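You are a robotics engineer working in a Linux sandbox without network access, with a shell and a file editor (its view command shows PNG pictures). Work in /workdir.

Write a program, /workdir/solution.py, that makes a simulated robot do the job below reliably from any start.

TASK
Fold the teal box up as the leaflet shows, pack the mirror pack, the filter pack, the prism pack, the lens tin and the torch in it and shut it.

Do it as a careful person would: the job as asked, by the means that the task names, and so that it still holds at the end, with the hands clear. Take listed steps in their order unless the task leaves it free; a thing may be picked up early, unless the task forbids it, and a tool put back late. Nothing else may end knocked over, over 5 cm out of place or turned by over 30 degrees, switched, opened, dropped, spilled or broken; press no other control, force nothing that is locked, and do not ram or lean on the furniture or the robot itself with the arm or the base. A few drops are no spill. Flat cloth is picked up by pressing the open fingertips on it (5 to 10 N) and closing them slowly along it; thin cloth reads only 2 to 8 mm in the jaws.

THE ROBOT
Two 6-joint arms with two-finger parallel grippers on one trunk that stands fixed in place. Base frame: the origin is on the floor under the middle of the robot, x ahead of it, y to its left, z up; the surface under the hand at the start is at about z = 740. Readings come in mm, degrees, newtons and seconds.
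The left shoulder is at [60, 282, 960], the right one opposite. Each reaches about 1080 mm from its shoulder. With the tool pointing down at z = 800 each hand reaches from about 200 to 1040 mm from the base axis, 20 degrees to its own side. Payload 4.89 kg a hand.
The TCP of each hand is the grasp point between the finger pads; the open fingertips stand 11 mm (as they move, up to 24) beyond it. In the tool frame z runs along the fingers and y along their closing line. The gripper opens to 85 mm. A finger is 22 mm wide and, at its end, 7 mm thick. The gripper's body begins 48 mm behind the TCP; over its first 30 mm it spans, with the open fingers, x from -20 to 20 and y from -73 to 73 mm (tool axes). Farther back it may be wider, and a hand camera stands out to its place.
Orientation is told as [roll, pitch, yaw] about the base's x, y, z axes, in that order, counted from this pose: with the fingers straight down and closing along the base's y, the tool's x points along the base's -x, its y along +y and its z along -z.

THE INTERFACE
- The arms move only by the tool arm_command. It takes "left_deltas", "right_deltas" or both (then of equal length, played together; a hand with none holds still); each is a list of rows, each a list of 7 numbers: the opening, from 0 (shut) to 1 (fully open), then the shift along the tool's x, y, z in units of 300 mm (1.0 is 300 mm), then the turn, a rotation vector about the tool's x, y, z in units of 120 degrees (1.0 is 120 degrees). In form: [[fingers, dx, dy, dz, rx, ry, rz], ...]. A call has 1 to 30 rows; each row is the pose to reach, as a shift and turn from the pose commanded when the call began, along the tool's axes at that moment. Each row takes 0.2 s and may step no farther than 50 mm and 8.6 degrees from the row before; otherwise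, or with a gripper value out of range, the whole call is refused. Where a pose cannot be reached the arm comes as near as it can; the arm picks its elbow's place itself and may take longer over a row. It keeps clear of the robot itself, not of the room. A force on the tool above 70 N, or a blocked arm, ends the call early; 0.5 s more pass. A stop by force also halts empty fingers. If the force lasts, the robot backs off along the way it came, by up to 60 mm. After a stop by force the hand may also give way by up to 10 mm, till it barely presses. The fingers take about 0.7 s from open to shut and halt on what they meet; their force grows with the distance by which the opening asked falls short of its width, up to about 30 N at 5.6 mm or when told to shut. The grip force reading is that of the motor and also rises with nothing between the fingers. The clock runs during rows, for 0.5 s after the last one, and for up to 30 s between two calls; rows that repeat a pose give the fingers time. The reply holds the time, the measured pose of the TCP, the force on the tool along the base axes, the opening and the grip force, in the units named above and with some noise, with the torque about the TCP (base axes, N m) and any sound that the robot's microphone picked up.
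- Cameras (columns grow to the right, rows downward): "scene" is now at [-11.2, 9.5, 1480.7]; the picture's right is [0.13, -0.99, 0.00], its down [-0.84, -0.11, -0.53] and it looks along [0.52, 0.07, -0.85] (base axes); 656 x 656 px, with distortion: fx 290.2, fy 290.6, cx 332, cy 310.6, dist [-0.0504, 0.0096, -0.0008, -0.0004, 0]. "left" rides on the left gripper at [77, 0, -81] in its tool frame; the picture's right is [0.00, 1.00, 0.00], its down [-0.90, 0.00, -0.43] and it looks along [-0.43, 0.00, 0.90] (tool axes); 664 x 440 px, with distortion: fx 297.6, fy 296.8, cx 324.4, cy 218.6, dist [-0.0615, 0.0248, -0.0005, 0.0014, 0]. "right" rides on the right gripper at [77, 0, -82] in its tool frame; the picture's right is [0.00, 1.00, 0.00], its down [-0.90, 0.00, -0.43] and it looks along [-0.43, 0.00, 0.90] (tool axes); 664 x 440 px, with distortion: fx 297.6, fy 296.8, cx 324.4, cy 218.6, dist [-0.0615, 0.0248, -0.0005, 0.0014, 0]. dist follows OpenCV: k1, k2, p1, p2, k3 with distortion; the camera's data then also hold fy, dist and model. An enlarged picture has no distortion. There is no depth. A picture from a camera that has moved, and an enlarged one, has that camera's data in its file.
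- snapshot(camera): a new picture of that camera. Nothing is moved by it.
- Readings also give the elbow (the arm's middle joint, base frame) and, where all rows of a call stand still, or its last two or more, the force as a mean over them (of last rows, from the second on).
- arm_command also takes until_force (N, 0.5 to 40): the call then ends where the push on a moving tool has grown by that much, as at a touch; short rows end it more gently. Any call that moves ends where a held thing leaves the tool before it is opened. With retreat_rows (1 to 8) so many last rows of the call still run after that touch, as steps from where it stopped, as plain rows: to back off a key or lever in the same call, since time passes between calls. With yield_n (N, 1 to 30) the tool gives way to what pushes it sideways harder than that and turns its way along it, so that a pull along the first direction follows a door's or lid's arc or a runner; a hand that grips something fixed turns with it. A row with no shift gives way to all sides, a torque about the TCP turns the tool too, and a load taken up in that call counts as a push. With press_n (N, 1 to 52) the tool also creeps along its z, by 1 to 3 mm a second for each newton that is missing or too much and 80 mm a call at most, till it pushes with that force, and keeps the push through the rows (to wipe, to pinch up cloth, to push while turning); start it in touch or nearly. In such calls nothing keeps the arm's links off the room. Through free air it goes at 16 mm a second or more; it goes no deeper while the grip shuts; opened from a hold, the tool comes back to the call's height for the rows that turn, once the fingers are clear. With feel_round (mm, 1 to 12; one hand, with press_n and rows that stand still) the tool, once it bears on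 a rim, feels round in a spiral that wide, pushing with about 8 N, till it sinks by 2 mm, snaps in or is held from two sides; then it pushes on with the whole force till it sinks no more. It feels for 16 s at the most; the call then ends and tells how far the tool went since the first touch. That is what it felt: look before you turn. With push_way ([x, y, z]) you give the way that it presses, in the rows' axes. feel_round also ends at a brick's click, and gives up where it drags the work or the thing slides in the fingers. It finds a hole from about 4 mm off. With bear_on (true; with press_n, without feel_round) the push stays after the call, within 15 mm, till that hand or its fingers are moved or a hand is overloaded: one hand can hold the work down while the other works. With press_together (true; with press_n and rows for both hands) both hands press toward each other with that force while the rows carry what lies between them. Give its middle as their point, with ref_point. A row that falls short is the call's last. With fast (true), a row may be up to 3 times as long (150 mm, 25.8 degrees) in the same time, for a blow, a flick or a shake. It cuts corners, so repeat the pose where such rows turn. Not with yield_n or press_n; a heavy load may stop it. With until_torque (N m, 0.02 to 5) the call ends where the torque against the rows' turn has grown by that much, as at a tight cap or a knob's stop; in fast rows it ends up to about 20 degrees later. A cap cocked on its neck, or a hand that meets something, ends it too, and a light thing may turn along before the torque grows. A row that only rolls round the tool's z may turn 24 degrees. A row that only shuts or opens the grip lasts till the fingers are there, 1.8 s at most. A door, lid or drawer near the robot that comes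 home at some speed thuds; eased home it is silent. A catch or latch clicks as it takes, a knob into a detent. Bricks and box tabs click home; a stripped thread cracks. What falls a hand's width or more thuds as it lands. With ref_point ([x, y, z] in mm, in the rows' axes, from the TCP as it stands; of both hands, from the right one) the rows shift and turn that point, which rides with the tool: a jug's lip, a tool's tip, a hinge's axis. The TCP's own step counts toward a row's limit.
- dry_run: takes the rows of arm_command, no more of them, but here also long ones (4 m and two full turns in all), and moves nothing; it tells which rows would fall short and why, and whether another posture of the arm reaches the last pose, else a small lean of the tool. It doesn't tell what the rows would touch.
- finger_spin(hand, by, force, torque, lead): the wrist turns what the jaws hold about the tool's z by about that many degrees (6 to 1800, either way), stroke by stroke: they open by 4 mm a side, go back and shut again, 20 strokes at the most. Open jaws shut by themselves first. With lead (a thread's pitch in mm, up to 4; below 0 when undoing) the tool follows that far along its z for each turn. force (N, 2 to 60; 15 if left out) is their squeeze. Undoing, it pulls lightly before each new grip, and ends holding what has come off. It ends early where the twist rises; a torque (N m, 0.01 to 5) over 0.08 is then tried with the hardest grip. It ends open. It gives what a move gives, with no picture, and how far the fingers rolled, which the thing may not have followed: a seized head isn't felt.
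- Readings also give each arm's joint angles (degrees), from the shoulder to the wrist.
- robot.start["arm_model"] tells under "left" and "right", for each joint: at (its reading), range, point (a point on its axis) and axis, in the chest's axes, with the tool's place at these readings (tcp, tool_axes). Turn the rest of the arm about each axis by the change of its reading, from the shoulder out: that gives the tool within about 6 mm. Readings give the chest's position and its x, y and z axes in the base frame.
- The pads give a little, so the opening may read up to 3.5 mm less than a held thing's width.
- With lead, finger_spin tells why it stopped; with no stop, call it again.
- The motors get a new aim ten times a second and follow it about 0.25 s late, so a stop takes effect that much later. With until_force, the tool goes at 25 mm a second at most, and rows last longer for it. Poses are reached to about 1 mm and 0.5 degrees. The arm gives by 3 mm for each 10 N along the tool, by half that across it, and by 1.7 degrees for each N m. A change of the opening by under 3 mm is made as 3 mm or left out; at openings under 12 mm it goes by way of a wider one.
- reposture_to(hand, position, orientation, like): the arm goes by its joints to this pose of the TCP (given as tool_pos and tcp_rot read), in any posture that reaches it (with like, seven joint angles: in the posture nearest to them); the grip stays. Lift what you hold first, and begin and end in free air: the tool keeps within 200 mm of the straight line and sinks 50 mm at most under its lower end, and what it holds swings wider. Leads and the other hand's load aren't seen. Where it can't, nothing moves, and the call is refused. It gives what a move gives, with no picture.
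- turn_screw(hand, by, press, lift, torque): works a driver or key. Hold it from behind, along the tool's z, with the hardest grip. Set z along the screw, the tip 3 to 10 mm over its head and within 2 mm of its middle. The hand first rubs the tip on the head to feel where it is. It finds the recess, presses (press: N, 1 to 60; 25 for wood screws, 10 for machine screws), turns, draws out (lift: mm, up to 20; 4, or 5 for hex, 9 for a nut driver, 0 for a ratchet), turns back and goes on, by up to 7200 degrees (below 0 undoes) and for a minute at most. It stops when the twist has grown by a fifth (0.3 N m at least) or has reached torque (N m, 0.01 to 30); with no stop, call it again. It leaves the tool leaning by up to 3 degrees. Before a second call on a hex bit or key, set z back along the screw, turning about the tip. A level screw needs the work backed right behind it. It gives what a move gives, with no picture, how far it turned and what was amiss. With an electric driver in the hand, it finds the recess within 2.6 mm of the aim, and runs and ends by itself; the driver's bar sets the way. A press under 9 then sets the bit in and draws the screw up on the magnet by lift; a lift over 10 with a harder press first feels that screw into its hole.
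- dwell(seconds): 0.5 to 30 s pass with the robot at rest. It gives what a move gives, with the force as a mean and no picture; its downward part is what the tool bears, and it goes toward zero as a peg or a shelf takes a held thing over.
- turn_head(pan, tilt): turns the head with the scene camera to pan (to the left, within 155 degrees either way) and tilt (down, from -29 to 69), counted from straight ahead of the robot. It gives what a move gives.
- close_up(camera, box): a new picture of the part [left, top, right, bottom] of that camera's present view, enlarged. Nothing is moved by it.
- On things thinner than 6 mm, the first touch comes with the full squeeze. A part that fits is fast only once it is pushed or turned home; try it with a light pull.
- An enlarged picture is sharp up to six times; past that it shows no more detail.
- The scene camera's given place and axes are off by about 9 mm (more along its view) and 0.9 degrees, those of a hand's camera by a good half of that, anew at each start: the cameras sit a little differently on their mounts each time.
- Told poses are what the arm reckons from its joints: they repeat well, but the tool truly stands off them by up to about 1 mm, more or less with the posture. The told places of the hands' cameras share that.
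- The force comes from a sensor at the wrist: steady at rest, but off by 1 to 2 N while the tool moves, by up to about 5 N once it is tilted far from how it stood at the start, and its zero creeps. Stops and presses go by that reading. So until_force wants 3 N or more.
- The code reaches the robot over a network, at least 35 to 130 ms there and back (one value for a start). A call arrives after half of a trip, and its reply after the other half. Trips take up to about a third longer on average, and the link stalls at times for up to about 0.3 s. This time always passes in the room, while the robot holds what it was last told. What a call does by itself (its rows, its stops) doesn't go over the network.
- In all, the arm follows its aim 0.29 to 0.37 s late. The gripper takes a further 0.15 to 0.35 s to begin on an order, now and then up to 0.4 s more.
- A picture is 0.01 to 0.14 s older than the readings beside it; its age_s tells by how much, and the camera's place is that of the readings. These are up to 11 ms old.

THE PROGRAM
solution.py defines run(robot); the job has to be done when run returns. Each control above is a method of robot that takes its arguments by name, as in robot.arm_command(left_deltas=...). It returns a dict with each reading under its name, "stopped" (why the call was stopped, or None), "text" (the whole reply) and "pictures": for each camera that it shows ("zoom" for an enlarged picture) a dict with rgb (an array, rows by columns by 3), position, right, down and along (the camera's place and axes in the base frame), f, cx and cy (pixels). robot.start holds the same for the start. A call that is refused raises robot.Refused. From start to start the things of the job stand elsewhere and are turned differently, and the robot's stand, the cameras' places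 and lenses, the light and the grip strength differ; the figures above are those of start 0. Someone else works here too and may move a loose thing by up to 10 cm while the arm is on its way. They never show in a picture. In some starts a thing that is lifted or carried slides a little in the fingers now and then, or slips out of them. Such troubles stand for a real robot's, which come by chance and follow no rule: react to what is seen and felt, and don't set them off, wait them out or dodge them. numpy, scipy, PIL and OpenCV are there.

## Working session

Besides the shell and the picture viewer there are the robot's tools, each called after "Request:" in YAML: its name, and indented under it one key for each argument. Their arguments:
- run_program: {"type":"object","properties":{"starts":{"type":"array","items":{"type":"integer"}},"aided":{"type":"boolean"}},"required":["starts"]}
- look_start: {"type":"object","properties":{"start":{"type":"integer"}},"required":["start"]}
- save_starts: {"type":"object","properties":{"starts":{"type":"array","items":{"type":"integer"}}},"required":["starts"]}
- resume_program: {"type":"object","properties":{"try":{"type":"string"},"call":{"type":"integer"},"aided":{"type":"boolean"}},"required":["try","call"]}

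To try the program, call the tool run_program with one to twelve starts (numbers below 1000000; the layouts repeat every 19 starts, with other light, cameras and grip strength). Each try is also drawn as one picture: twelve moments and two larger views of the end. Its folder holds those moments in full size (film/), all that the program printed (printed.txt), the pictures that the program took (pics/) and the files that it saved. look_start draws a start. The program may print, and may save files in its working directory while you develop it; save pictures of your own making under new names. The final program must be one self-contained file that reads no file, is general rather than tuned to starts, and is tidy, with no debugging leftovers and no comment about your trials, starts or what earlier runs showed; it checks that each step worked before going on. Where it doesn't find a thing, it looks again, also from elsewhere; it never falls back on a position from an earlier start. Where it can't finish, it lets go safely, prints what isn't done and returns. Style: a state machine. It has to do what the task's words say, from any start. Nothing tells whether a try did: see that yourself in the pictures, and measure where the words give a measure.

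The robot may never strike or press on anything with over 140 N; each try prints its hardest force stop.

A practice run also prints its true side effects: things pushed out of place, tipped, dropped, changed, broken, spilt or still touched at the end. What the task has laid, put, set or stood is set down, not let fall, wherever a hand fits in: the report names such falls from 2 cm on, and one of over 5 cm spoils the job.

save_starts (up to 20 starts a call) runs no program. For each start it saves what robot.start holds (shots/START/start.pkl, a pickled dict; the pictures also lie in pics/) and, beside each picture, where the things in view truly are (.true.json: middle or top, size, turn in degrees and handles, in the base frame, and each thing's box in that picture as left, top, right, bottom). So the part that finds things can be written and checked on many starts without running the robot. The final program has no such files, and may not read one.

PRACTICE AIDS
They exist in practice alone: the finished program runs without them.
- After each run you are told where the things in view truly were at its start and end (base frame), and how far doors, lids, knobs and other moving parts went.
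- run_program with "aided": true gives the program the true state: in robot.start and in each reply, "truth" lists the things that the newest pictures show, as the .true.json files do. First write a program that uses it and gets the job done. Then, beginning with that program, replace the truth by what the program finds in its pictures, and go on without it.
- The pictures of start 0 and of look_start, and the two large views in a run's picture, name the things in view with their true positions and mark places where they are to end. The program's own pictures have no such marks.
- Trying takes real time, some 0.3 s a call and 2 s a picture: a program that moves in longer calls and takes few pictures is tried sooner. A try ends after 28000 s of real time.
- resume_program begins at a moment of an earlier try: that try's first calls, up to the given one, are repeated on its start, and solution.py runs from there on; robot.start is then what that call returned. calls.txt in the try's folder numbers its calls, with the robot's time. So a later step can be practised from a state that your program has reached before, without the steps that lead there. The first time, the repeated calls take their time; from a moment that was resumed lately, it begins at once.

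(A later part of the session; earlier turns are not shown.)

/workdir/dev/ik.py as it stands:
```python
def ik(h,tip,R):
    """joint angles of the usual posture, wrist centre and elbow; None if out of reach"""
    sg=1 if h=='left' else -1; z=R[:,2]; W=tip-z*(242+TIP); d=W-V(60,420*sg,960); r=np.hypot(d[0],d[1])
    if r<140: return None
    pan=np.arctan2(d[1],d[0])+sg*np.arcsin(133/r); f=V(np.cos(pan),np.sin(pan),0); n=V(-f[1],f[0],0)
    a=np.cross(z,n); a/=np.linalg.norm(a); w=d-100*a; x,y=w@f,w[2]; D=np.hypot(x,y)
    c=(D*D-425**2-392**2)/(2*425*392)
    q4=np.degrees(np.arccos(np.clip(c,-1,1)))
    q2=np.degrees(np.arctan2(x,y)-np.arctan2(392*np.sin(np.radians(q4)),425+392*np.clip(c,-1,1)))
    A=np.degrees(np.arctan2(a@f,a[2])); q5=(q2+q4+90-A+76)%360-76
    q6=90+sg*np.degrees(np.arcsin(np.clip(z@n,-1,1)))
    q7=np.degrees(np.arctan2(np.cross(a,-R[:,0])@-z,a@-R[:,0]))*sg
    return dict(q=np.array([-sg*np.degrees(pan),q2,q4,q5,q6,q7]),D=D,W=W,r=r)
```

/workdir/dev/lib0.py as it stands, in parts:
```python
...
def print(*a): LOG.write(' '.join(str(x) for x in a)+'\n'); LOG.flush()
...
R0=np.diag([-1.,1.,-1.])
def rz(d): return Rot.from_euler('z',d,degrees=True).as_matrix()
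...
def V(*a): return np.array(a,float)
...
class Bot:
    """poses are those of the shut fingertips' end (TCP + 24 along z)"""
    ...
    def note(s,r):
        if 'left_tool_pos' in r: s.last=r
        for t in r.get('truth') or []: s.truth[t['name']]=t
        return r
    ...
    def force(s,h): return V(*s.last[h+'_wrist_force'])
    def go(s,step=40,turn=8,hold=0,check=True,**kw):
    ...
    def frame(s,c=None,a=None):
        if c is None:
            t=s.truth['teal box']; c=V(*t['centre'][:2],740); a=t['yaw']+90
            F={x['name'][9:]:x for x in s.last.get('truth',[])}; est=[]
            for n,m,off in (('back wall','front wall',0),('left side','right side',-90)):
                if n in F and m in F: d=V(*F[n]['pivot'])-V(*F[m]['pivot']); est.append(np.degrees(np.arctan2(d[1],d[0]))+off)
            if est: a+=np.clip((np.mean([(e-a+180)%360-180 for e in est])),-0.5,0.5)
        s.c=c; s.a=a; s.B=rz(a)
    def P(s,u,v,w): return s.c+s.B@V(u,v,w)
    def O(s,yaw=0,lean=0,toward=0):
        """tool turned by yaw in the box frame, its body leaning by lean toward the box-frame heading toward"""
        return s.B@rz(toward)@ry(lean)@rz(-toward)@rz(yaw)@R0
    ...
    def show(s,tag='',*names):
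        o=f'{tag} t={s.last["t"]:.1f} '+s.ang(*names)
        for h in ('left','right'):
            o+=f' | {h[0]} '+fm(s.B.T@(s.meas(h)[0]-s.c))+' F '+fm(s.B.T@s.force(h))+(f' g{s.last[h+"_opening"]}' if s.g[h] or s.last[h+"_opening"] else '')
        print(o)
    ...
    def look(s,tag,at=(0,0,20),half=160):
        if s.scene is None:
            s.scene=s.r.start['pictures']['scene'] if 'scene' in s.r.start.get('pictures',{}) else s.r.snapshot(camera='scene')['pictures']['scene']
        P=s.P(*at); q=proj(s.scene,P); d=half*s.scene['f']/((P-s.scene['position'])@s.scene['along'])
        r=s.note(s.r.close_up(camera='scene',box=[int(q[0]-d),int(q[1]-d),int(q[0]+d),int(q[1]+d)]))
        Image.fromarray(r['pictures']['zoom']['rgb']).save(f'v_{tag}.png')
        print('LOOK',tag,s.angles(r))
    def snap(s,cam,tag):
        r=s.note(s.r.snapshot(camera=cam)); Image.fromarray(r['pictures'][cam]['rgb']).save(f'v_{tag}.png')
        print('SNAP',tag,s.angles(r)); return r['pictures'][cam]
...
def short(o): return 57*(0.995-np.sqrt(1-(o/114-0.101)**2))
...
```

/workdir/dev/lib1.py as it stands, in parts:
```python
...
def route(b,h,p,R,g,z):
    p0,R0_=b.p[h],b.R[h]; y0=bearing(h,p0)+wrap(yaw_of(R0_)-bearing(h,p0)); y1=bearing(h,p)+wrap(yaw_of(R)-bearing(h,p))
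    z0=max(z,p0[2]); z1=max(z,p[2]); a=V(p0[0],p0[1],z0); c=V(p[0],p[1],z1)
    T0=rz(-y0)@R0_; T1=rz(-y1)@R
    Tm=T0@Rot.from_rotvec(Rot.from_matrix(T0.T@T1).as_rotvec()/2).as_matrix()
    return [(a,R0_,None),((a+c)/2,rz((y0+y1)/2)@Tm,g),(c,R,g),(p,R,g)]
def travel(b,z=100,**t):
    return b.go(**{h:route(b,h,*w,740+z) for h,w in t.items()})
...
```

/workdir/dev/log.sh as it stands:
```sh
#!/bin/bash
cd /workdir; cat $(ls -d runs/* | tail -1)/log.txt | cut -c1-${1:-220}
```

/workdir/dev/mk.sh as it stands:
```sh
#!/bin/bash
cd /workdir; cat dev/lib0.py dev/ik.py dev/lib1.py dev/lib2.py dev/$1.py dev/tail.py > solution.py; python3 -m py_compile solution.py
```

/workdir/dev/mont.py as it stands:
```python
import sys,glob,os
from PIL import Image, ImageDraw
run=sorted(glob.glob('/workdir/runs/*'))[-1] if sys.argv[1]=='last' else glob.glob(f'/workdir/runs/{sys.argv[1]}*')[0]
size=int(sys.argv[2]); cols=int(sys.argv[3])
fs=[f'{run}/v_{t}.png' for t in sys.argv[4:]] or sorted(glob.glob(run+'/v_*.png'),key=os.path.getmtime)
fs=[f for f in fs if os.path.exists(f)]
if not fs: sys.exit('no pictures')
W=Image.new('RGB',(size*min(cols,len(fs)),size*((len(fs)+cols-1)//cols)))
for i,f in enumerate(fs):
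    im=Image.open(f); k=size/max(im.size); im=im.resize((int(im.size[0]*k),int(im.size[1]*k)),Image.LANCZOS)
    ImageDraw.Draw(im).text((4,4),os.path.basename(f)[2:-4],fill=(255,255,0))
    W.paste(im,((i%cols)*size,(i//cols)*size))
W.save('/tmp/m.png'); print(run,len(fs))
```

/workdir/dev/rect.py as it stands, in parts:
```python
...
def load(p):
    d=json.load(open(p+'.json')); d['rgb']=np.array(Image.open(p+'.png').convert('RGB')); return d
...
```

```bash
cd /workdir; cat dev/lib1.py dev/lib2.py; cat dev/e8.py dev/e15.py dev/e16.py; cat dev/tail.py
```

```text
SG={'left':1,'right':-1}
def wrap(a): return (a+180)%360-180
def bearing(h,p):
    dx,dy=p[0]-60,p[1]-420*SG[h]
    return np.degrees(np.arctan2(dy,dx)+SG[h]*np.arcsin(min(1,133/np.hypot(dx,dy))))
def yaw_of(R):
    Q=R@R0.T; return np.degrees(np.arctan2(Q[1,0]-Q[0,1],Q[0,0]+Q[1,1]))
def route(b,h,p,R,g,z):
    p0,R0_=b.p[h],b.R[h]; y0=bearing(h,p0)+wrap(yaw_of(R0_)-bearing(h,p0)); y1=bearing(h,p)+wrap(yaw_of(R)-bearing(h,p))
    z0=max(z,p0[2]); z1=max(z,p[2]); a=V(p0[0],p0[1],z0); c=V(p[0],p[1],z1)
    T0=rz(-y0)@R0_; T1=rz(-y1)@R
    Tm=T0@Rot.from_rotvec(Rot.from_matrix(T0.T@T1).as_rotvec()/2).as_matrix()
    return [(a,R0_,None),((a+c)/2,rz((y0+y1)/2)@Tm,g),(c,R,g),(p,R,g)]
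def travel(b,z=100,**t):
    return b.go(**{h:route(b,h,*w,740+z) for h,w in t.items()})
def press(b,h,u,v,yaw,lean,toward,N=30):
    R=b.O(yaw,lean,toward); hold(b,h,u,v,R,N)
def flapup(b,h,hinge,out,L,name,top,wait=10,N=12,r=None,cam=1):
    r=r or L-8
    pose,p=lift(b,h,hinge,out,L,cam,N,name)
    def at(a): c,s=cs(a); return pose(r*c+1.4*s,1.4+r*s-1.4*c)
    b.go(step=4,**{h:[pose((L-p)*cs(a)[0],(L-p)*cs(a)[1]-5.5) for a in range(10,51,5)]+[pose(L/4,L*0.62)]})
    b.go(step=6,hold=1,**{h:[at(x) for x in list(range(90,top,8))+[top]]}); b.show('over',name); print(b.angles(b.last))
    if wait: b.note(b.r.dwell(seconds=wait))
    b.go(step=12,**{h:[at(x) for x in range(top,89,-10)]+[pose(15,L-10),pose(30,L-6),pose(30,90)]}); print('   free',b.angles(b.last))
def carry(b,h,sg,c1,a1,u=40):
    R=b.O(0); travel(b,**{h:(b.P(u,88*sg,80),R,0.5)})
    b.go(**{h:(b.P(u,87*sg,18),)},step=20); b.go(**{h:(None,None,0)},hold=1); b.show('pinch',h+' side')
    c0,a0=b.c.copy(),b.a; n=8
    way=[(c0+(c1-c0)*i/n+rz(a0+(a1-a0)*i/n)@V(u,87*sg,20),rz(a0+(a1-a0)*i/n)@R0) for i in range(n+1)]
    b.go(step=20,turn=5,**{h:way+[(way[-1][0]-V(0,0,2),)]}); b.show('carried',h+' side')
    b.go(**{h:(None,None,0.5)},hold=1); up(b,h,80); b.frame(); print(b.c,b.a,b.angles(b.last))
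def earfold(b,h,sg,end,psi,wait=10,r=42,w=15):
    name=h+(' back' if end>0 else ' front')+' ear'
    e=V(end,0,0); n=V(0,-sg,0); O=V(end*88,sg*87.5,w)
    def d(a): c,s=cs(a); return e*c+n*s
    push=d(psi+90); R=frame_of(b,-push,V(0,0,-1)+push*0.09)
    def at(a):
        m=b.B@d(a+90); half=11*abs(R[:,0]@m)+13*abs(R[:,1]@m)+1.4
        return (b.P(*(O+r*d(a)-half*d(a+90))),R,0)
    s=at(-40); travel(b,z=70,**{h:s})
    b.go(step=10,hold=1,**{h:[at(a) for a in list(range(-24,psi,12))+[psi]]}); b.show('ear',name,h+' side')
    if wait: b.note(b.r.dwell(seconds=wait))
    b.go(step=15,**{h:[at(a) for a in range(psi,60,-15)]+[at(62),(at(62)[0]+V(0,0,55),)]}); print('   free',b.ang(name,h+' side'))
FR=('front wall','wall top','inner wall','left front ear','right front ear','left side','right side')
def st(b,tag,h,names=FR):
    d={t['name'][9:]:t['now'] for t in b.last.get('truth',[]) if 'now' in t}
    print(tag,' '.join(f"{''.join(w[0] for w in n.split())}={d[n]:.0f}" for n in names if n in d),'| tip',fm(b.B.T@(b.meas(h)[0]-b.c)),'F',fm(b.B.T@b.force(h)),'g',b.last[h+'_opening'],b.last[h+'_finger_force'])
def front(b,h):
    L=106.
    pose,p=lift(b,h,(-91.5,0),(-1,0),L,1,9,'front wall')
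    def arc(a): c,s=cs(a); return pose((L-p)*c+1.4*s,(L-p)*s-6-a/12)
    for A in ((6,10,14,18,22),(28,34,40,50,60),(70,80,90)):
        b.go(step=6,hold=1,**{h:[arc(a) for a in A]}); st(b,f'arc{A[-1]}',h)
    return pose
def begin(robot,lift=()):
    b=Bot(robot)
    for h in lift:
        b.go(step=15,check=False,**{h:(b.p[h]+V(0,0,30),)}); b.sync(h)
    b.frame(); print(b.c,b.a,b.angles(b.last)); return b
def jaw(b,up_,w,o,v=-10):
    """inner pad face at u=up_, tips at height w, opening o"""
    return (b.P(up_-o/2,v,w-short(o)),b.O(90),o/85)
LD=('back wall','lid','lid flap','left lid wing','right lid wing','left back ear','right back ear','left side','right side')
def backwall(b,h,lam=40):
    L=260.5
    pose,p=lift(b,h,(91.5,0),(1,0),L,-1,8,'back wall')
    def arc(a): c,s=cs(a); return pose((L-p)*c+1.4*s,(L-p)*s-7-min(a,40)/4)
    for A in ((4,6,9,12,15,20),(25,30,35,40,50,60),(70,80,90)):
        b.go(step=12,hold=1,**{h:[arc(a) for a in A]}); st(b,f'arc{A[-1]}',h,LD)
    def top(a): c,s=cs(a); return pose(-195*s+1.4*c,49.5+195*c+1.4*s)
    b.go(step=15,hold=1,**{h:[top(a) for a in range(0,lam+1,10)]}); st(b,'top',h,LD)
    b.note(b.r.dwell(seconds=10)); b.look('lidtop',(50,0,100),250)
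    b.go(step=25,**{h:[top(a) for a in range(lam,-1,-10)]+[pose(60,250),pose(100,250),pose(120,300)]}); st(b,'free',h,LD)
def lidframe(be,la):
    c,s=cs(be); H=V(91.5+48.1*c,0,1.4+48.1*s); c,s=cs(be+la); return H,V(c,0,s),V(-s,0,c)
def wingpose(b,sg,be,la,th,g,back=0,ga=30):
    H,l,m=lidframe(be,la); c,s=cs(th); d=V(0,sg*c,0)+m*s; c,s=cs(ga); a=l*c+d*s
    return (b.P(*(H+l*140+V(0,82*sg,0)+d*24+a*back)),frame_of(b,d,-a),g)
def wing(b,h,top,wait=10):
    sg=SG[h]; be,la=now(b,'back wall'),now(b,'lid')
    travel(b,z=300,**{h:wingpose(b,sg,be,la,0,0.8,70)}); b.go(step=20,**{h:wingpose(b,sg,be,la,0,0.8)}); st(b,'near',h,LD)
    b.go(hold=1,**{h:(None,None,0)}); st(b,'pinch',h,LD)
    for A in ((20,40,60),(80,100),(115,top)):
        b.go(hold=1,**{h:[wingpose(b,sg,be,la,t,0) for t in A]}); st(b,f'roll{A[-1]}',h,LD)
    b.note(b.r.dwell(seconds=wait)); b.look(h+'wing',(100,0,150),250)
    b.go(**{h:[wingpose(b,sg,be,la,t,0) for t in (110,90,0.6*top)]}); b.go(hold=1,**{h:(None,None,0.35)})
    b.go(**{h:wingpose(b,sg,be,la,0.6*top,0.35,80)}); st(b,'free',h,LD)
def lidpush(b,be,la,s,ea,v=0,gap=0):
    """shut fingertips behind the lid, s from its hinge; ea = elevation of the tool's axis"""
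    H,l,m=lidframe(be,la); c,n=cs(be+la-ea)
    off=max(6.5*c,13*c-6.5*n) if n>=0 else 13*c-(173-s)*n
    c,n=cs(ea)
    return (b.P(*(H+l*s-m*(1.4+off+gap)+V(0,v,0))),frame_of(b,V(0,1,0),-V(c,0,n)),0)
def st2(b,tag,names=LD):
    d={t['name'][9:]:t['now'] for t in b.last.get('truth',[]) if 'now' in t}
    print(tag,' '.join(f"{''.join(w[0] for w in n.split())}={d[n]:.0f}" for n in names if n in d),*[f"| {h[0]} {fm(b.B.T@(b.meas(h)[0]-b.c))} F {fm(b.B.T@b.force(h))}" for h in ('left','right')])
def flappose(b,be,la,th,g,back=0,ga=40,v=25,cam=1):
    H,l,m=lidframe(be,la); c,s=cs(th); d=l*c+m*s; c,s=cs(ga); a=d*c+V(0,s,0)
    return (b.P(*(H+l*172.9+V(0,v,0)+d*(14+11*s)+a*back)),frame_of(b,V(0,cam,0),-a),g)
def wingpose(b,sg,be,la,th,g,back=0,ga=40,s0=125,cam=1):
    """ga: tool's angle from the wing's direction toward the lid's top"""
    H,l,m=lidframe(be,la); c,s=cs(th); d=V(0,sg*c,0)+m*s; c,s=cs(ga); a=d*c+l*s
    return (b.P(*(H+l*s0+V(0,82*sg,0)+d*(14+11*s)+a*back)),frame_of(b,d*cam,-a),g)
def lidlift(b,h,top=62,wait=10):
    L=213.4
    pose,p=lift(b,h,(139.6,0),(1,0),L,-1,8,'lid')
    def arc(e): c,s=cs(e); return pose((L-p)*c+1.4*s,(L-p)*s-6-max(0,e-25)*0.5)
    for A in ((3,6,9,12,16,20),(25,30,35,40),(46,52,58,top)):
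        b.go(step=15,hold=1,**{h:[arc(a) for a in A]}); st(b,f'arc{A[-1]}',h,LD)
    b.note(b.r.dwell(seconds=wait))
    def off(e): c,s=cs(e); return pose(L*c+1.4*s,L*s-22)
    b.go(step=25,**{h:[off(a) for a in (55,45,35,25)]+[pose(L+12,75),pose(L+12,150)]}); st(b,'free',h,LD)
def run(robot):
    b=Bot(robot); b.frame()
    travel(b,left=(b.P(0,160,100),b.O(-90),1),right=(b.P(0,-30,100),b.O(90,20,-90),0))
    press(b,'right',0,-30,90,20,-90); flapup(b,'left',(0,86.5),(0,1),48.3,'left side',152)
    travel(b,right=(b.P(0,-200,150),b.O(90),1)); b.frame()
    carry(b,'left',1,V(515,290,740),0)
    travel(b,right=(b.P(0,-160,100),b.O(90),1),left=(b.P(0,30,100),b.O(-90,20,90),0))
    press(b,'left',0,30,-90,20,90); flapup(b,'right',(0,-86.5),(0,-1),48.3,'right side',152)
    b.frame()
    earfold(b,'right',-1,-1,137); earfold(b,'right',-1,1,145)
    travel(b,left=(b.P(0,160,100),b.O(-90),0),right=(b.P(0,-30,100),b.O(90,20,-90),0))
    press(b,'right',0,-30,90,20,-90,15)
    earfold(b,'left',1,1,145); earfold(b,'left',1,-1,137)
    travel(b,left=(b.P(30,30,100),b.O(-90,20,90),0),right=(b.P(-215,0,100),b.O(0),1))
    b.frame(); press(b,'left',30,30,-90,20,90); print('calls',b.n)
    b.look('ears',half=200)
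    pose=front(b,'right'); b.look('up',half=200)
    for g in (20,45,70,90):
        c,s=cs(g); b.go(step=6,hold=1,right=pose(-44*s+1.4*c,49.2+44*c+1.4*s)); st(b,f'top{g}','right')
    b.note(robot.dwell(seconds=10)); b.look('over',half=200)
    up(b,'right',70); st(b,'free','right')
    b.look('end',half=200)
def run(robot):
    b=begin(robot)
    travel(b,right=(b.P(-100,-250,150),b.O(90),0))
    carry(b,'left',1,V(440,290,740),0)
    travel(b,left=(b.P(370,0,100),b.O(0),1)); travel(b,right=(b.P(-40,-30,100),b.O(90,25,-105),0))
    press(b,'right',-40,-30,90,25,-105,35)
    lidlift(b,'left'); b.look('rest',(100,0,50),250)
    be,la=now(b,'back wall'),now(b,'lid')
    W=lambda be,la,th,g,back=0: wingpose(b,1,be,la,th,g,back,ga=45,s0=120)
    travel(b,z=150,left=W(be,la,15,0.5,45)); b.go(step=20,left=W(be,la,15,0.5)); st(b,'near','left',LD)
    b.go(hold=1,left=(None,None,0)); st(b,'pinch','left',LD); b.look('pinch',(150,50,50),200)
    for A in ((5,10,15,20),(30,40,50),(60,70,80),(85,90)):
        b.go(hold=1,left=[W(a,la,15,0) for a in A]); st(b,f'be{A[-1]}','left',LD)
    b.note(robot.dwell(seconds=10)); b.look('up',(80,0,100),230)
    b.go(hold=1,left=[W(a,la+5,15,0) for a in (80,70,60,50,40)]); st(b,'back','left',LD); print('calls',b.n)
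    for A in ((30,45,60),(80,100),(115,128)):
        b.go(hold=1,left=[W(40,la+5,t,0) for t in A]); st(b,f'roll{A[-1]}','left',LD)
    b.note(robot.dwell(seconds=3)); b.look('roll',(120,0,120),200)
    b.go(left=[W(40,la+5,t,0) for t in (110,90,70)]); b.go(hold=1,left=(None,None,0.35))
    b.go(left=W(40,la+5,70,0.35,80)); st(b,'free','left',LD); b.look('free',(120,0,120),200)
def run(robot):
    b=Bot(robot); b.frame(V(440,290,740),-0.7); be,la=41,26.5
    W=lambda th,g,back=0: wingpose(b,-1,be,la,th,g,back,ga=50,s0=120)
    b.go(left=(b.p['left']+V(0,0,60),))
    travel(b,z=290,left=W(0,0.6,55)); b.go(step=20,left=W(0,0.6)); st(b,'near','left',LD)
    b.go(hold=1,left=(None,None,0)); st(b,'pinch','left',LD); b.look('pinch',(120,0,120),200)
    for A in ((20,40,60),(80,100),(115,128)):
        b.go(hold=1,left=[W(t,0) for t in A]); st(b,f'roll{A[-1]}','left',LD)
    b.note(robot.dwell(seconds=3))
    b.go(left=[W(t,0) for t in (110,90,70)]); b.go(hold=1,left=(None,None,0.35))
    b.go(left=W(70,0.35,80)); st(b,'free','left',LD)
    F=lambda th,g,back=0,f=None: flappose(b,be-(th/125 if f is None else f)*16,la-(th/125 if f is None else f)*14,th,g,back,ga=35,v=20)
    for t in (0,60,100,125): print(ik('left',*F(t,0)[:2]))
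    travel(b,z=290,left=F(0,0.6,55)); b.go(step=20,left=F(0,0.6)); st(b,'near','left',LD)
    b.go(hold=1,left=(None,None,0)); st(b,'pinch','left',LD); b.look('fpinch',(120,0,120),200)
    for A in ((20,40,60),(80,100),(115,125)):
        b.go(hold=1,left=[F(t,0) for t in A]); st(b,f'roll{A[-1]}','left',LD)
    b.note(robot.dwell(seconds=10)); b.look('froll',(120,0,120),200)
    b.go(left=[F(110,0),F(90,0,f=0.7),F(74,0,f=0.3)]); b.go(hold=1,left=(None,None,0.35))
    b.go(left=F(74,0.35,70,f=0.3)); st(b,'free','left',LD)
    b.go(check=False,step=15,right=(b.p['right']+V(0,0,30),)); b.sync('right')
    travel(b,z=150,right=(b.P(-50,-250,150),b.O(90),0)); travel(b,z=200,left=(b.P(0,250,200),b.O(-90),0))
    b.look('free',(80,0,100),200)
_run=run
def run(robot):
    try: _run(robot)
    except Abort: print('ABORT')
```

```bash
cd /workdir; ls runs/034_start0 runs/034_start0/film runs/034_start0/pics | head -60; python3 dev/mont.py last 500 2; tail -30 runs/034_start0/calls.txt | cut -c1-150
```

```text
runs/034_start0:
calls.txt
film
film.png
log.txt
pics
printed.txt
solution.py
v_fpinch.png
v_free.png
v_froll.png
v_pinch.png

runs/034_start0/film:
00_359s.png
01_379s.png
02_379s.png
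03_400s.png
04_422s.png
05_445s.png
06_445s.png
07_471s.png
08_474s.png
09_500s.png
10_500s.png
11_526s.png

runs/034_start0/pics:
228_zoom.json
228_zoom.png
234_scene.json
234_scene.png
235_zoom.json
235_zoom.png
246_zoom.json
246_zoom.png
252_zoom.json
252_zoom.png
259_zoom.json
259_zoom.png
/workdir/runs/034_start0 4
179 464.2 s close_up
180 465.3 s arm_command
181 470.5 s arm_command
182 471.8 s arm_command
183 474.1 s arm_command
184 474.2 s snapshot
185 474.4 s close_up
186 477.4 s arm_command
187 479.5 s arm_command
188 481.2 s arm_command
189 484.8 s dwell
190 487.3 s arm_command
191 489.0 s arm_command
192 490.2 s arm_command
193 494.3 s arm_command
194 495.6 s arm_command
195 497.5 s arm_command
196 497.6 s close_up
197 500.0 s arm_command
198 501.7 s arm_command
199 503.2 s arm_command
200 513.8 s dwell
201 513.9 s close_up
202 516.1 s arm_command
203 517.8 s arm_command
204 519.0 s arm_command
205 520.1 s arm_command
206 523.0 s arm_command
207 525.7 s arm_command
208 525.8 s close_up
```

View /tmp/m.png

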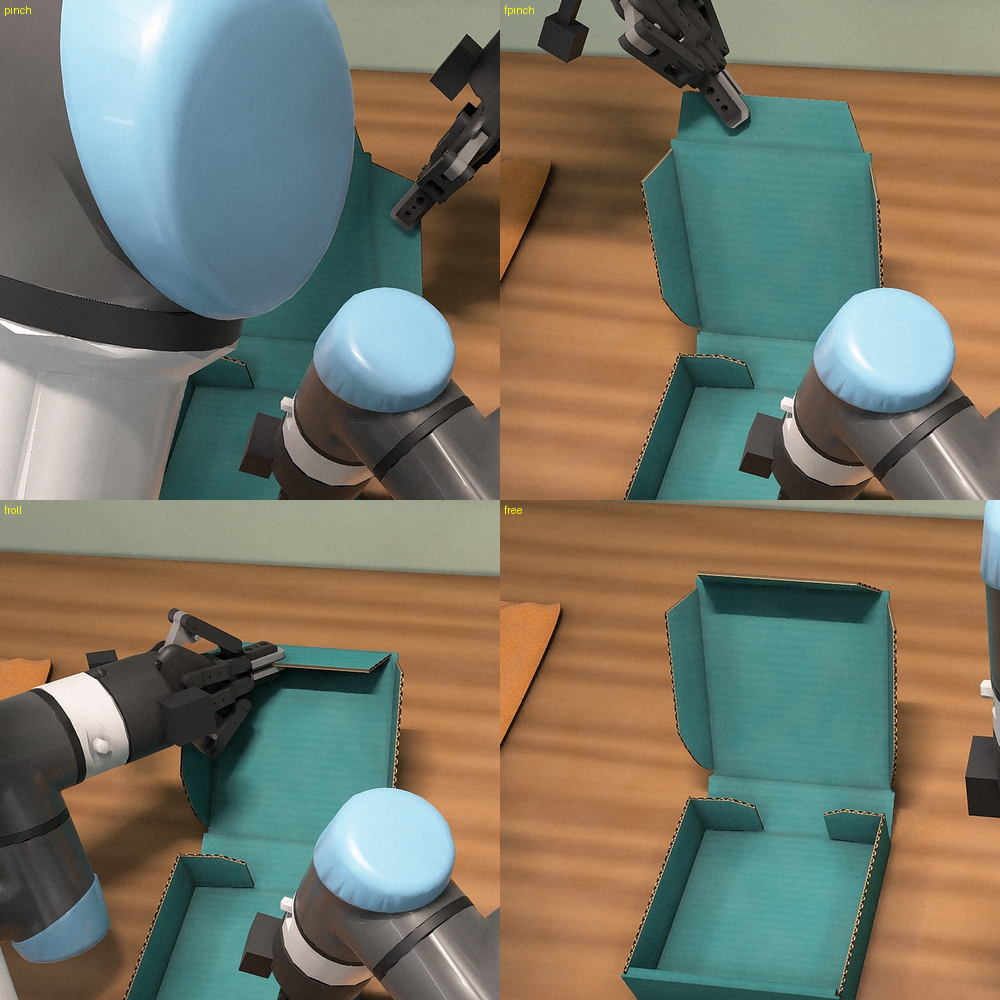

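View /workdir/start0/pics/000_scene.png

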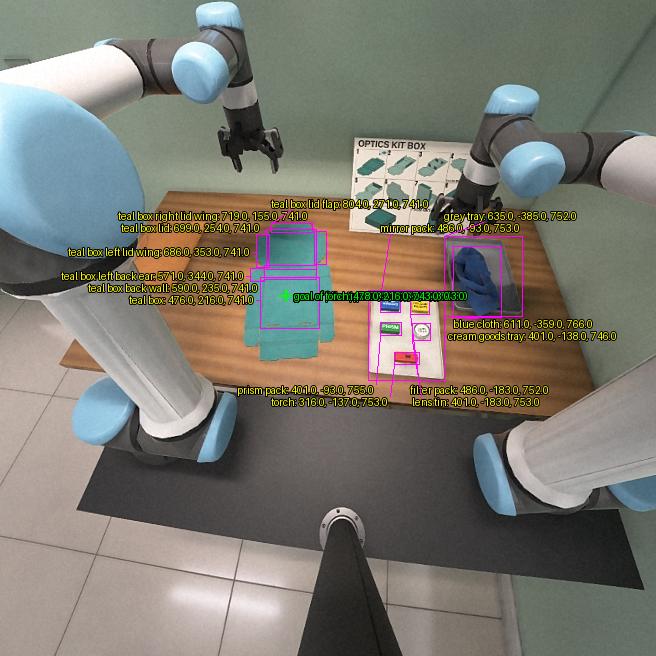

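```bash
cd /workdir
python3 - <<'E'
import json,glob
f=glob.glob('shots/0/**/*scene.true.json',recursive=True)[0]
d=json.load(open(f))
for t in (d if isinstance(d,list) else d.get('things',d)):
    print(t)
E
cat dev/e12.py dev/e13.py; cat runs/032_start0/log.txt | cut -c1-200 | tail -20
```

```text
{'name': 'teal box', 'centre': [476.0, 216.0, 741.0], 'size': [173.0, 183.0, 3.0], 'yaw': -80.0, 'tilt': 0, 'foot_top_z': [740.0, 743.0], 'box': [260, 277, 319, 328]}
{'name': 'mirror pack', 'centre': [486.0, -93.0, 753.0], 'size': [55.0, 40.0, 18.0], 'yaw': -90.0, 'tilt': 0, 'foot_top_z': [744.0, 762.0], 'box': [380, 297, 400, 312]}
{'name': 'teal box inside', 'top': [478.0, 216.0, 743.0], 'size': [146.0, 146.0], 'yaw': -80.0}
{'name': 'filter pack', 'centre': [486.0, -183.0, 752.0], 'size': [50.0, 36.0, 17.0], 'yaw': -90.0, 'tilt': 0, 'foot_top_z': [744.0, 761.0], 'box': [410, 300, 429, 314]}
{'name': 'prism pack', 'centre': [401.0, -93.0, 755.0], 'size': [56.0, 26.0, 22.0], 'yaw': -90.0, 'tilt': 0, 'foot_top_z': [744.0, 766.0], 'box': [380, 322, 401, 335]}
{'name': 'lens tin', 'centre': [401.0, -183.0, 753.0], 'size': [46.0, 46.0, 19.0], 'yaw': -90.0, 'tilt': 0, 'foot_top_z': [744.0, 763.0], 'box': [412, 323, 430, 340]}
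{'name': 'torch', 'centre': [316.0, -137.0, 753.0], 'size': [62.0, 26.0, 18.0], 'yaw': -90.0, 'tilt': 0, 'foot_top_z': [744.0, 762.0], 'box': [394, 352, 419, 364]}
{'name': 'blue cloth', 'centre': [611.0, -359.0, 766.0], 'corners': [[458.0, -349.0, 767.0], [489.0, -419.0, 765.0], [710.0, -400.0, 747.0], [686.0, -301.0, 755.0]], 'top_z': 801.0, 'own_corners': [[733.0, -355.0, 745.0], [625.0, -395.0, 745.0], [490.0, -385.0, 764.0], [623.0, -365.0, 792.0]], 'lies_open': 0.2, 'box': [453, 246, 501, 317]}
{'name': 'cream goods tray', 'centre': [401.0, -138.0, 746.0], 'size': [200.0, 270.0, 12.0], 'yaw': -90.0, 'tilt': 0, 'foot_top_z': [740.0, 752.0], 'box': [368, 290, 444, 380]}
{'name': 'grey tray', 'centre': [635.0, -385.0, 752.0], 'size': [300.0, 200.0, 25.0], 'yaw': 180.0, 'tilt': 0, 'foot_top_z': [740.0, 765.0], 'box': [444, 236, 522, 316]}
{'name': 'teal box lid', 'centre': [699.0, 254.0, 741.0], 'moves': 'turns', 'axis': [0.17, -0.99, 0.0], 'pivot': [614.0, 239.0, 741.0], 'now': 0.0, 'shut_open': [90.0, 0.0], 'box': [266, 229, 316, 269]}
{'name': 'teal box left lid wing', 'centre': [686.0, 353.0, 741.0], 'handles': [[694.0, 368.0, 741.0]], 'moves': 'turns', 'axis': [0.99, 0.17, 0.0], 'pivot': [686.0, 334.0, 741.0], 'now': 0.0, 'shut_open': [90.0, 0.0], 'box': [256, 234, 269, 267]}
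{'name': 'teal box back wall', 'centre': [590.0, 235.0, 741.0], 'moves': 'turns', 'axis': [0.17, -0.99, 0.0], 'pivot': [566.0, 231.0, 741.0], 'now': -0.0, 'shut_open': [90.0, 0.0], 'box': [264, 265, 316, 279]}
{'name': 'teal box left back ear', 'centre': [571.0, 344.0, 741.0], 'handles': [[593.0, 338.0, 741.0]], 'moves': 'turns', 'axis': [0.17, -0.99, 0.0], 'pivot': [545.0, 340.0, 741.0], 'now': 0.0, 'shut_open': [90.0, 0.0], 'box': [250, 268, 264, 281]}
{'name': 'teal box right lid wing', 'centre': [719.0, 155.0, 741.0], 'handles': [[732.0, 144.0, 741.0]], 'moves': 'turns', 'axis': [-0.99, -0.17, 0.0], 'pivot': [713.0, 173.0, 741.0], 'now': 0.0, 'shut_open': [90.0, 0.0], 'box': [314, 231, 326, 264]}
{'name': 'teal box lid flap', 'centre': [804.0, 271.0, 741.0], 'handles': [[816.0, 273.0, 741.0]], 'moves': 'turns', 'axis': [0.17, -0.99, 0.0], 'pivot': [784.0, 268.0, 741.0], 'now': 0.0, 'shut_open': [90.0, 0.0], 'box': [271, 223, 312, 232]}
def run(robot):
    b=begin(robot)
    carry(b,'left',1,V(520,290,740),100,u=20)
    travel(b,z=230,left=lidpush(b,38,0,148,55,gap=35)); b.frame(); travel(b,right=(b.P(-94,0,90),b.O(-90,20,180),0))
    hold(b,'right',-94,0,b.O(-90,20,180),15,top=50.5)
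    b.go(step=15,hold=1,left=[lidpush(b,e,0,148,55) for e in (38,45,55,65,75,85,90)]); st2(b,'up')
    b.go(step=15,hold=1,left=[lidpush(b,90,l,s,ea) for l,s,ea in ((3,120,55),(8,95,55),(15,75,57),(25,75,60))]); st2(b,'l25')
    for l in (35,42,48,54,60,66,72,76,80,84,88,90):
        r=b.go(step=15,hold=1,left=lidpush(b,90,l,75,min(75,60+(l-25)/3))); st2(b,f'l{l}')
        if l in (48,60,76,90): b.look(f'l{l}',(0,0,50),150)
        if np.linalg.norm(b.force('left'))>20: break
    b.look('last',(0,0,50),150)
def wgrip(b,be,g=0,back=0,lean0=55,u=235,th=91):
    Q=ry(-be); c,s=cs(th); d=V(0,c,s); c,s=cs(lean0); a=d*c+V(s,0,0)
    p=V(91.5,0,1.4)+Q@(V(u-91.5,82,0)+d*20+a*back)
    return (b.P(*p),frame_of(b,-Q@V(1,0,0),-Q@a),g)
def run(robot):
    b=begin(robot)
    travel(b,right=(b.P(-100,-250,150),b.O(90),0))
    carry(b,'left',1,V(400,290,740),0)
    travel(b,left=(b.P(248,150,100),b.O(-90),1),right=(b.P(226,-30,100),b.O(90,20,-90),0))
    press(b,'right',226,-30,90,20,-90,35); flapup(b,'left',(248,82),(0,1),39,'left lid wing',158,N=9)
    travel(b,left=(b.P(380,0,100),b.O(0),1),right=(b.P(175,-25,100),b.O(90,20,-120),0)); b.frame()
    press(b,'right',175,-25,90,20,-120,35); flapup(b,'left',(312.5,0),(1,0),40.5,'lid flap',170,cam=-1,N=9)
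    travel(b,right=(b.P(248,-150,100),b.O(90),1),left=(b.P(226,25,100),b.O(-90,20,90),0)); b.frame()
    press(b,'left',226,25,-90,20,90,35); flapup(b,'right',(248,-82),(0,-1),39,'right lid wing',161,N=9)
    travel(b,left=(b.P(226,200,150),b.O(0),0.5),right=(b.P(0,-30,100),b.O(90,20,-90),0)); b.frame()
    press(b,'right',-10,-35,90,25,-90)
    travel(b,left=wgrip(b,0,0.3,70)); b.go(step=20,left=wgrip(b,0,0.3)); b.go(hold=1,left=(None,None,0)); st(b,'pinch','left',LD)
    b.go(hold=1,left=[wgrip(b,a) for a in range(10,91,10)]); st(b,'be','left',LD)
    b.note(robot.dwell(seconds=10))
    b.go(left=[wgrip(b,a) for a in (80,70,60,50,40)]); b.go(hold=1,left=(None,None,0.3)); b.go(left=wgrip(b,40,0.3,70)); st(b,'free','left',LD)
    travel(b,z=120,right=(b.P(-20,-250,150),b.O(90),0),left=(b.P(100,200,250),b.O(0),0.5)); b.frame()
    carry(b,'left',1,V(520,290,740),100,u=20)
    travel(b,z=230,left=lidpush(b,38,0,148,55,gap=35)); b.frame(); travel(b,right=(b.P(-94,0,90),b.O(-90,20,180),0))
    b.look('ready',(0,0,50),200); print('calls',b.n)
    hold(b,'right',-94,0,b.O(-90,20,180),15,top=50.5)
    b.go(step=15,hold=1,left=[lidpush(b,e,0,148,55) for e in (38,45,55,65,75,85,90)]); st2(b,'up')
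    b.go(step=15,hold=1,left=[lidpush(b,90,l,s,ea) for l,s,ea in ((3,120,55),(8,95,55),(15,75,57),(25,75,60))]); st2(b,'l25')
    for l in (40,48,60,66,72,76,80,84,88,90,93):
        r=b.go(step=15,hold=1,left=lidpush(b,90,l,75,min(75,60+(l-25)/3))); st2(b,f'l{l}')
        if l in (76,): b.look(f'l{l}',(0,0,50),150)
        if np.linalg.norm(b.force('left'))>20: break
    b.look('last',(0,0,50),150)
dz3 bw=90 l=92 lf=101 llw=91 rlw=93 | l 13.5,-0.3,48.2 F -0.3,-0.4,4.3 | r -98.7,0.7,41.4 F -1.0,-0.1,2.9
dz3 bw=90 l=91 lf=101 llw=91 rlw=93 | l 13.5,-0.3,49.7 F 0.1,-0.5,0.7 | r -98.6,0.7,41.4 F -0.9,0.1,3.1
dz4 bw=90 l=88 lf=101 llw=91 rlw=93 | l 13.7,-0.2,54.4 F 0.1,-0.0,-0.1 | r -98.6,0.7,41.4 F -1.0,0.2,3.3
dz6 bw=90 l=84 lf=101 llw=91 rlw=93 | l 13.8,-0.2,59.8 F 0.6,-0.5,-0.7 | r -98.6,0.7,41.4 F -1.0,-0.0,3.2
dz10 bw=86 l=81 lf=101 llw=91 rlw=93 | l 12.9,0.1,70.3 F 0.5,-0.4,-0.4 | r -98.6,0.7,41.4 F -1.2,0.1,3.4
dz20 bw=84 l=71 lf=101 llw=91 rlw=93 | l 12.9,0.1,90.0 F -0.2,-0.3,-0.9 | r -98.6,0.7,41.4 F -1.1,0.2,3.5
dz30 bw=81 l=61 lf=101 llw=91 rlw=93 | l 12.9,0.1,119.9 F 0.1,-0.2,-0.8 | r -98.6,0.7,41.4 F -1.1,-0.0,3.5
LOOK free front wall 89, inner wall 90, left front ear 90, left lid wing 91, left side 90, lid 58, lid flap 101, right lid wing 93, wall top 89 | box [519.0, 292.0, 741.0] 10.0 tilt 0
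LOOK free2 front wall 89, inner wall 90, left front ear 90, left lid wing 91, left side 90, lid 58, lid flap 101, right lid wing 93, wall top 89 | box [519.0, 292.0, 741.0] 10.0 tilt 0
```

```bash
cd /workdir; cat > dev/e17.py <<'E'
GOODS=[('mirror pack',40,18,(52,35)),('filter pack',36,17,(-43,37)),('prism pack',26,22,(4,-4)),('lens tin',46,19,(55,-33)),('torch',26,18,(-39,-40))]
def run(robot):
    b=Bot(robot); b.frame(V(440,290,740),-0.7); h='right'
    b.note(robot.snapshot(camera='scene'))
    spots={'mirror pack':(486,-93),'filter pack':(486,-183),'prism pack':(401,-93),'lens tin':(401,-183),'torch':(316,-137)}
    for name,W,H,(u,v) in GOODS:
        x,y=spots[name]; R=rz(90)@R0; o=W+16; grip=H-12
        travel(b,z=90,right=(V(x,y,744+60),R,o/85)); b.go(hold=2,right=(V(x,y,744+grip-short(W)),)); f0=b.force(h)
        b.go(hold=1,right=(None,None,0)); b.show('grip')
        b.go(step=25,hold=3,right=(V(x,y,744+90),)); b.show('lifted'); print(name,'weight',f0-b.force(h))
        b.go(right=route(b,h,b.P(u,v,2.8+grip-short(W)+12),b.O(0),0,740+90),hold=2); b.show('above')
        r=b.go(step=4,until_force=3,right=(b.P(u,v,2.8+grip-short(W)-3),)); b.show('down')
        b.go(hold=1,right=(None,None,(W+6)/85)); b.show('open')
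        b.go(step=25,right=(b.P(u,v,90),))
    b.snap('right','packed')
    travel(b,z=150,right=(b.P(-50,-250,150),b.O(90),0))
    b.look('packed2',(0,0,30),150)
E
dev/mk.sh e17
```

```text
(no output)
```

Request:
resume_program:
  try: "034_start0"
  call: 208
  aided: true

```text
start 0: the program ran to its end; ended at 619 s after 45 calls; force stops 0; side effects: none; picture: runs/035_start0/film.png
truly, at the start (base frame, mm): teal box middle [476.0, 216.0, 741.0], turned -80.0 degrees; mirror pack middle [486.0, -93.0, 753.0], turned -90.0 degrees; teal box inside top [478.0, 216.0, 743.0], turned -80.0 degrees; filter pack middle [486.0, -183.0, 752.0], turned -90.0 degrees; prism pack middle [401.0, -93.0, 755.0], turned -90.0 degrees; lens tin middle [401.0, -183.0, 753.0], turned -90.0 degrees; torch middle [316.0, -137.0, 753.0], turned -90.0 degrees; blue cloth middle [611.0, -359.0, 766.0], its own corners [[733.0, -355.0, 745.0], [625.0, -395.0, 745.0], [490.0, -385.0, 764.0], [623.0, -365.0, 792.0]], 20% lying open; cream goods tray middle [401.0, -138.0, 746.0], turned -90.0 degrees; grey tray middle [635.0, -385.0, 752.0], turned 180.0 degrees; teal box lid middle [699.0, 254.0, 741.0], turned to 0.0 degrees (shut 90.0, open 0.0); teal box left lid wing middle [686.0, 353.0, 741.0], turned to 0.0 degrees (shut 90.0, open 0.0); teal box back wall middle [590.0, 235.0, 741.0], turned to -0.0 degrees (shut 90.0, open 0.0); teal box left back ear middle [571.0, 344.0, 741.0], turned to 0.0 degrees (shut 90.0, open 0.0); teal box right lid wing middle [719.0, 155.0, 741.0], turned to 0.0 degrees (shut 90.0, open 0.0); teal box lid flap middle [804.0, 271.0, 741.0], turned to 0.0 degrees (shut 90.0, open 0.0)
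truly, at the end (base frame, mm): teal box middle [440.0, 290.0, 741.0], turned -91.0 degrees; mirror pack middle [491.0, 324.0, 752.0], turned 179.0 degrees; teal box inside top [441.0, 290.0, 743.0], turned -91.0 degrees; filter pack middle [397.0, 328.0, 751.0], turned 179.0 degrees; prism pack middle [440.0, -145.0, 757.0], turned -67.0 degrees; lens tin middle [495.0, 256.0, 752.0], turned 174.0 degrees; torch middle [400.0, 250.0, 752.0], turned 179.0 degrees; teal box right side middle [438.0, 203.0, 766.0], turned to 89.1 degrees (shut 90.0, open 0.0); teal box right front ear middle [350.0, 234.0, 766.0], turned to 89.6 degrees (shut 90.0, open 0.0); cream goods tray middle [401.0, -138.0, 746.0], turned -90.0 degrees; teal box left lid wing middle [604.0, 375.0, 855.0], turned to 70.5 degrees (shut 90.0, open 0.0); teal box left side middle [441.0, 377.0, 766.0], turned to 89.6 degrees (shut 90.0, open 0.0); teal box right lid wing middle [601.0, 199.0, 854.0], turned to 69.9 degrees (shut 90.0, open 0.0); teal box right back ear middle [528.0, 229.0, 766.0], turned to 87.4 degrees (shut 90.0, open 0.0); teal box wall top middle [351.0, 291.0, 790.0], turned to 89.1 degrees (shut 90.0, open 0.0); teal box left back ear middle [531.0, 348.0, 766.0], turned to 85.5 degrees (shut 90.0, open 0.0)
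truly, parts that move: teal box lid turns from 90 (shut) to 0 (open) degrees: 0 at the start, 0 to 26.6 on the way, 24.3 at the end; teal box left lid wing turns from 90 (shut) to 0 (open) degrees: 0 at the start, 0 to 70.5 on the way, 70.5 at the end; teal box back wall turns from 90 (shut) to 0 (open) degrees: -0 at the start, -0 to 41.8 on the way, 34.4 at the end; teal box left back ear turns from 90 (shut) to 0 (open) degrees: 0 at the start, 0 to 85.9 on the way, 85.5 at the end; teal box right lid wing turns from 90 (shut) to 0 (open) degrees: 0 at the start, 0 to 126.9 on the way, 69.9 at the end; teal box lid flap turns from 90 (shut) to 0 (open) degrees: 0 at the start, 0 to 123.4 on the way, 73.2 at the end; teal box right front ear turns from 90 (shut) to 0 (open) degrees: 89.6 at the start, 89.6 to 89.6 on the way, 89.6 at the end; teal box inner wall turns from 90 (shut) to 0 (open) degrees: 90.1 at the start, 90.1 to 90.1 on the way, 90.1 at the end
```

```bash
cd /workdir; dev/log.sh 200; python3 dev/mont.py last 660 2; cat runs/035_start0/printed.txt | head
```

```text
grip t=531.5  | l 0.9,251.1,201.6 F 0.0,-0.3,0.5 | r 50.2,-382.6,8.8 F -0.3,-0.3,0.0 g40.0
lifted t=533.7  | l 0.9,251.0,201.6 F -0.2,-0.3,0.2 | r 50.3,-382.7,93.5 F 0.1,0.1,-1.5 g40.0
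mirror pack weight [-0.1 -0.3  1.3]
above t=537.8  | l 1.0,251.1,201.6 F 0.1,-0.3,0.4 | r 51.3,34.6,19.3 F -0.2,0.3,-0.9 g40.0
  STOP stopped in row 4 (right hand): the force on the tool changed by as much as was asked; the commanded pose now l
down t=539.4  | l 0.9,251.1,201.6 F 0.5,-0.3,0.8 | r 50.8,34.3,7.9 F 0.4,-0.4,0.6 g40.0
open t=541.0  | l 1.0,251.1,201.6 F 0.3,-0.5,0.5 | r 50.8,34.3,7.9 F 0.3,-0.1,-0.2 g46.0
grip t=549.6  | l 0.9,251.1,201.6 F -0.2,0.2,0.9 | r 50.7,-472.3,6.4 F 0.0,0.0,0.1 g36.0
lifted t=551.8  | l 0.9,251.0,201.6 F -0.4,0.2,0.4 | r 50.9,-472.2,92.2 F 0.2,0.2,-0.9 g36.0
filter pack weight [ 0.  -0.2  0.4]
above t=556.3  | l 1.0,251.0,201.6 F -0.3,-0.2,1.0 | r -43.3,37.6,19.4 F 0.2,-0.3,-0.2 g36.0
  STOP stopped in row 4 (right hand): the force on the tool changed by as much as was asked; the commanded pose now l
down t=558.1  | l 1.0,251.1,201.6 F 0.0,-0.2,0.8 | r -43.2,37.6,5.4 F -0.1,-0.1,0.3 g36.0
open t=559.6  | l 1.0,251.1,201.6 F -0.2,-0.3,0.9 | r -43.3,37.6,5.4 F -0.1,-0.0,-0.2 g42.0
grip t=567.9  | l 0.9,251.1,201.6 F -0.2,-0.0,0.4 | r -34.2,-383.2,14.7 F -0.2,-0.1,-0.3
lifted t=570.0  | l 1.0,251.0,201.6 F -0.4,-0.0,0.5 | r -34.4,-383.6,94.6 F 0.1,-0.6,-0.9
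prism pack weight [-0.2  0.4  0.8]
above t=574.1  | l 1.0,251.0,201.6 F -0.3,-0.2,0.4 | r 4.5,-4.5,24.5 F 0.2,-0.6,-0.3
down t=575.6  | l 1.0,251.1,201.6 F -0.3,-0.0,0.6 | r 4.4,-4.0,9.6 F 0.2,-0.3,-0.3
open t=577.2  | l 1.0,251.1,201.6 F -0.1,-0.0,0.2 | r 4.4,-4.0,9.7 F 0.2,-0.2,0.2 g32.0
grip t=586.0  | l 1.0,251.1,201.6 F -0.2,-0.0,0.4 | r -33.0,-473.5,9.6 F 0.6,-0.2,-0.4 g46.4
lifted t=588.1  | l 0.9,251.0,201.6 F -0.0,0.1,0.5 | r -32.9,-473.8,94.7 F -0.1,-0.3,-1.0 g46.0
lens tin weight [ 0.4 -0.1  0.9]
above t=592.3  | l 1.1,251.0,201.6 F 0.3,0.5,0.5 | r 54.9,-32.8,19.5 F 0.0,0.0,0.0 g46.0
  STOP stopped in row 4 (right hand): the force on the tool changed by as much as was asked; the commanded pose now l
down t=594.0  | l 1.0,251.1,201.6 F 0.1,0.4,0.7 | r 54.8,-32.5,7.6 F 0.3,-0.6,0.7 g46.0
open t=595.3  | l 0.9,251.1,201.6 F -0.1,0.1,0.6 | r 54.8,-32.5,7.6 F 0.3,-0.4,-0.3 g52.4
grip t=603.6  | l 0.9,251.1,201.6 F 0.1,0.0,0.6 | r -118.8,-428.8,9.8 F 0.6,-0.4,-0.5 g26.0
lifted t=605.7  | l 1.0,251.0,201.6 F 0.3,0.0,0.6 | r -118.7,-428.9,94.1 F 0.2,0.0,-1.1 g26.0
torch weight [ 0.2 -0.5  0.5]
above t=609.8  | l 1.0,251.0,201.6 F -0.1,0.1,0.4 | r -39.0,-40.4,20.3 F 0.0,-0.4,-0.5 g26.0
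  STOP stopped in row 4 (right hand): the force on the tool changed by as much as was asked; the commanded pose now l
down t=611.5  | l 1.0,251.1,201.6 F -0.2,0.2,0.8 | r -38.9,-40.4,8.7 F 0.2,-0.5,0.7 g26.0
open t=613.0  | l 1.0,251.1,201.6 F 0.0,0.0,0.4 | r -38.9,-40.4,8.7 F 0.2,-0.3,-0.3 g32.0
SNAP packed back wall 34, front wall 89, left back ear 86, left side 90, right back ear 87, right front ear 90, right lid wing 70, right side 89, wall top 89 | box [440.0, 290.0, 741.0] -91.0 tilt 0
LOOK packed2 left back ear 86, left lid wing 70, left side 90, right back ear 87, right front ear 90, right lid wing 70, right side 89, wall top 89 | box [440.0, 290.0, 741.0] -91.0 tilt 0
/workdir/runs/035_start0 2
```

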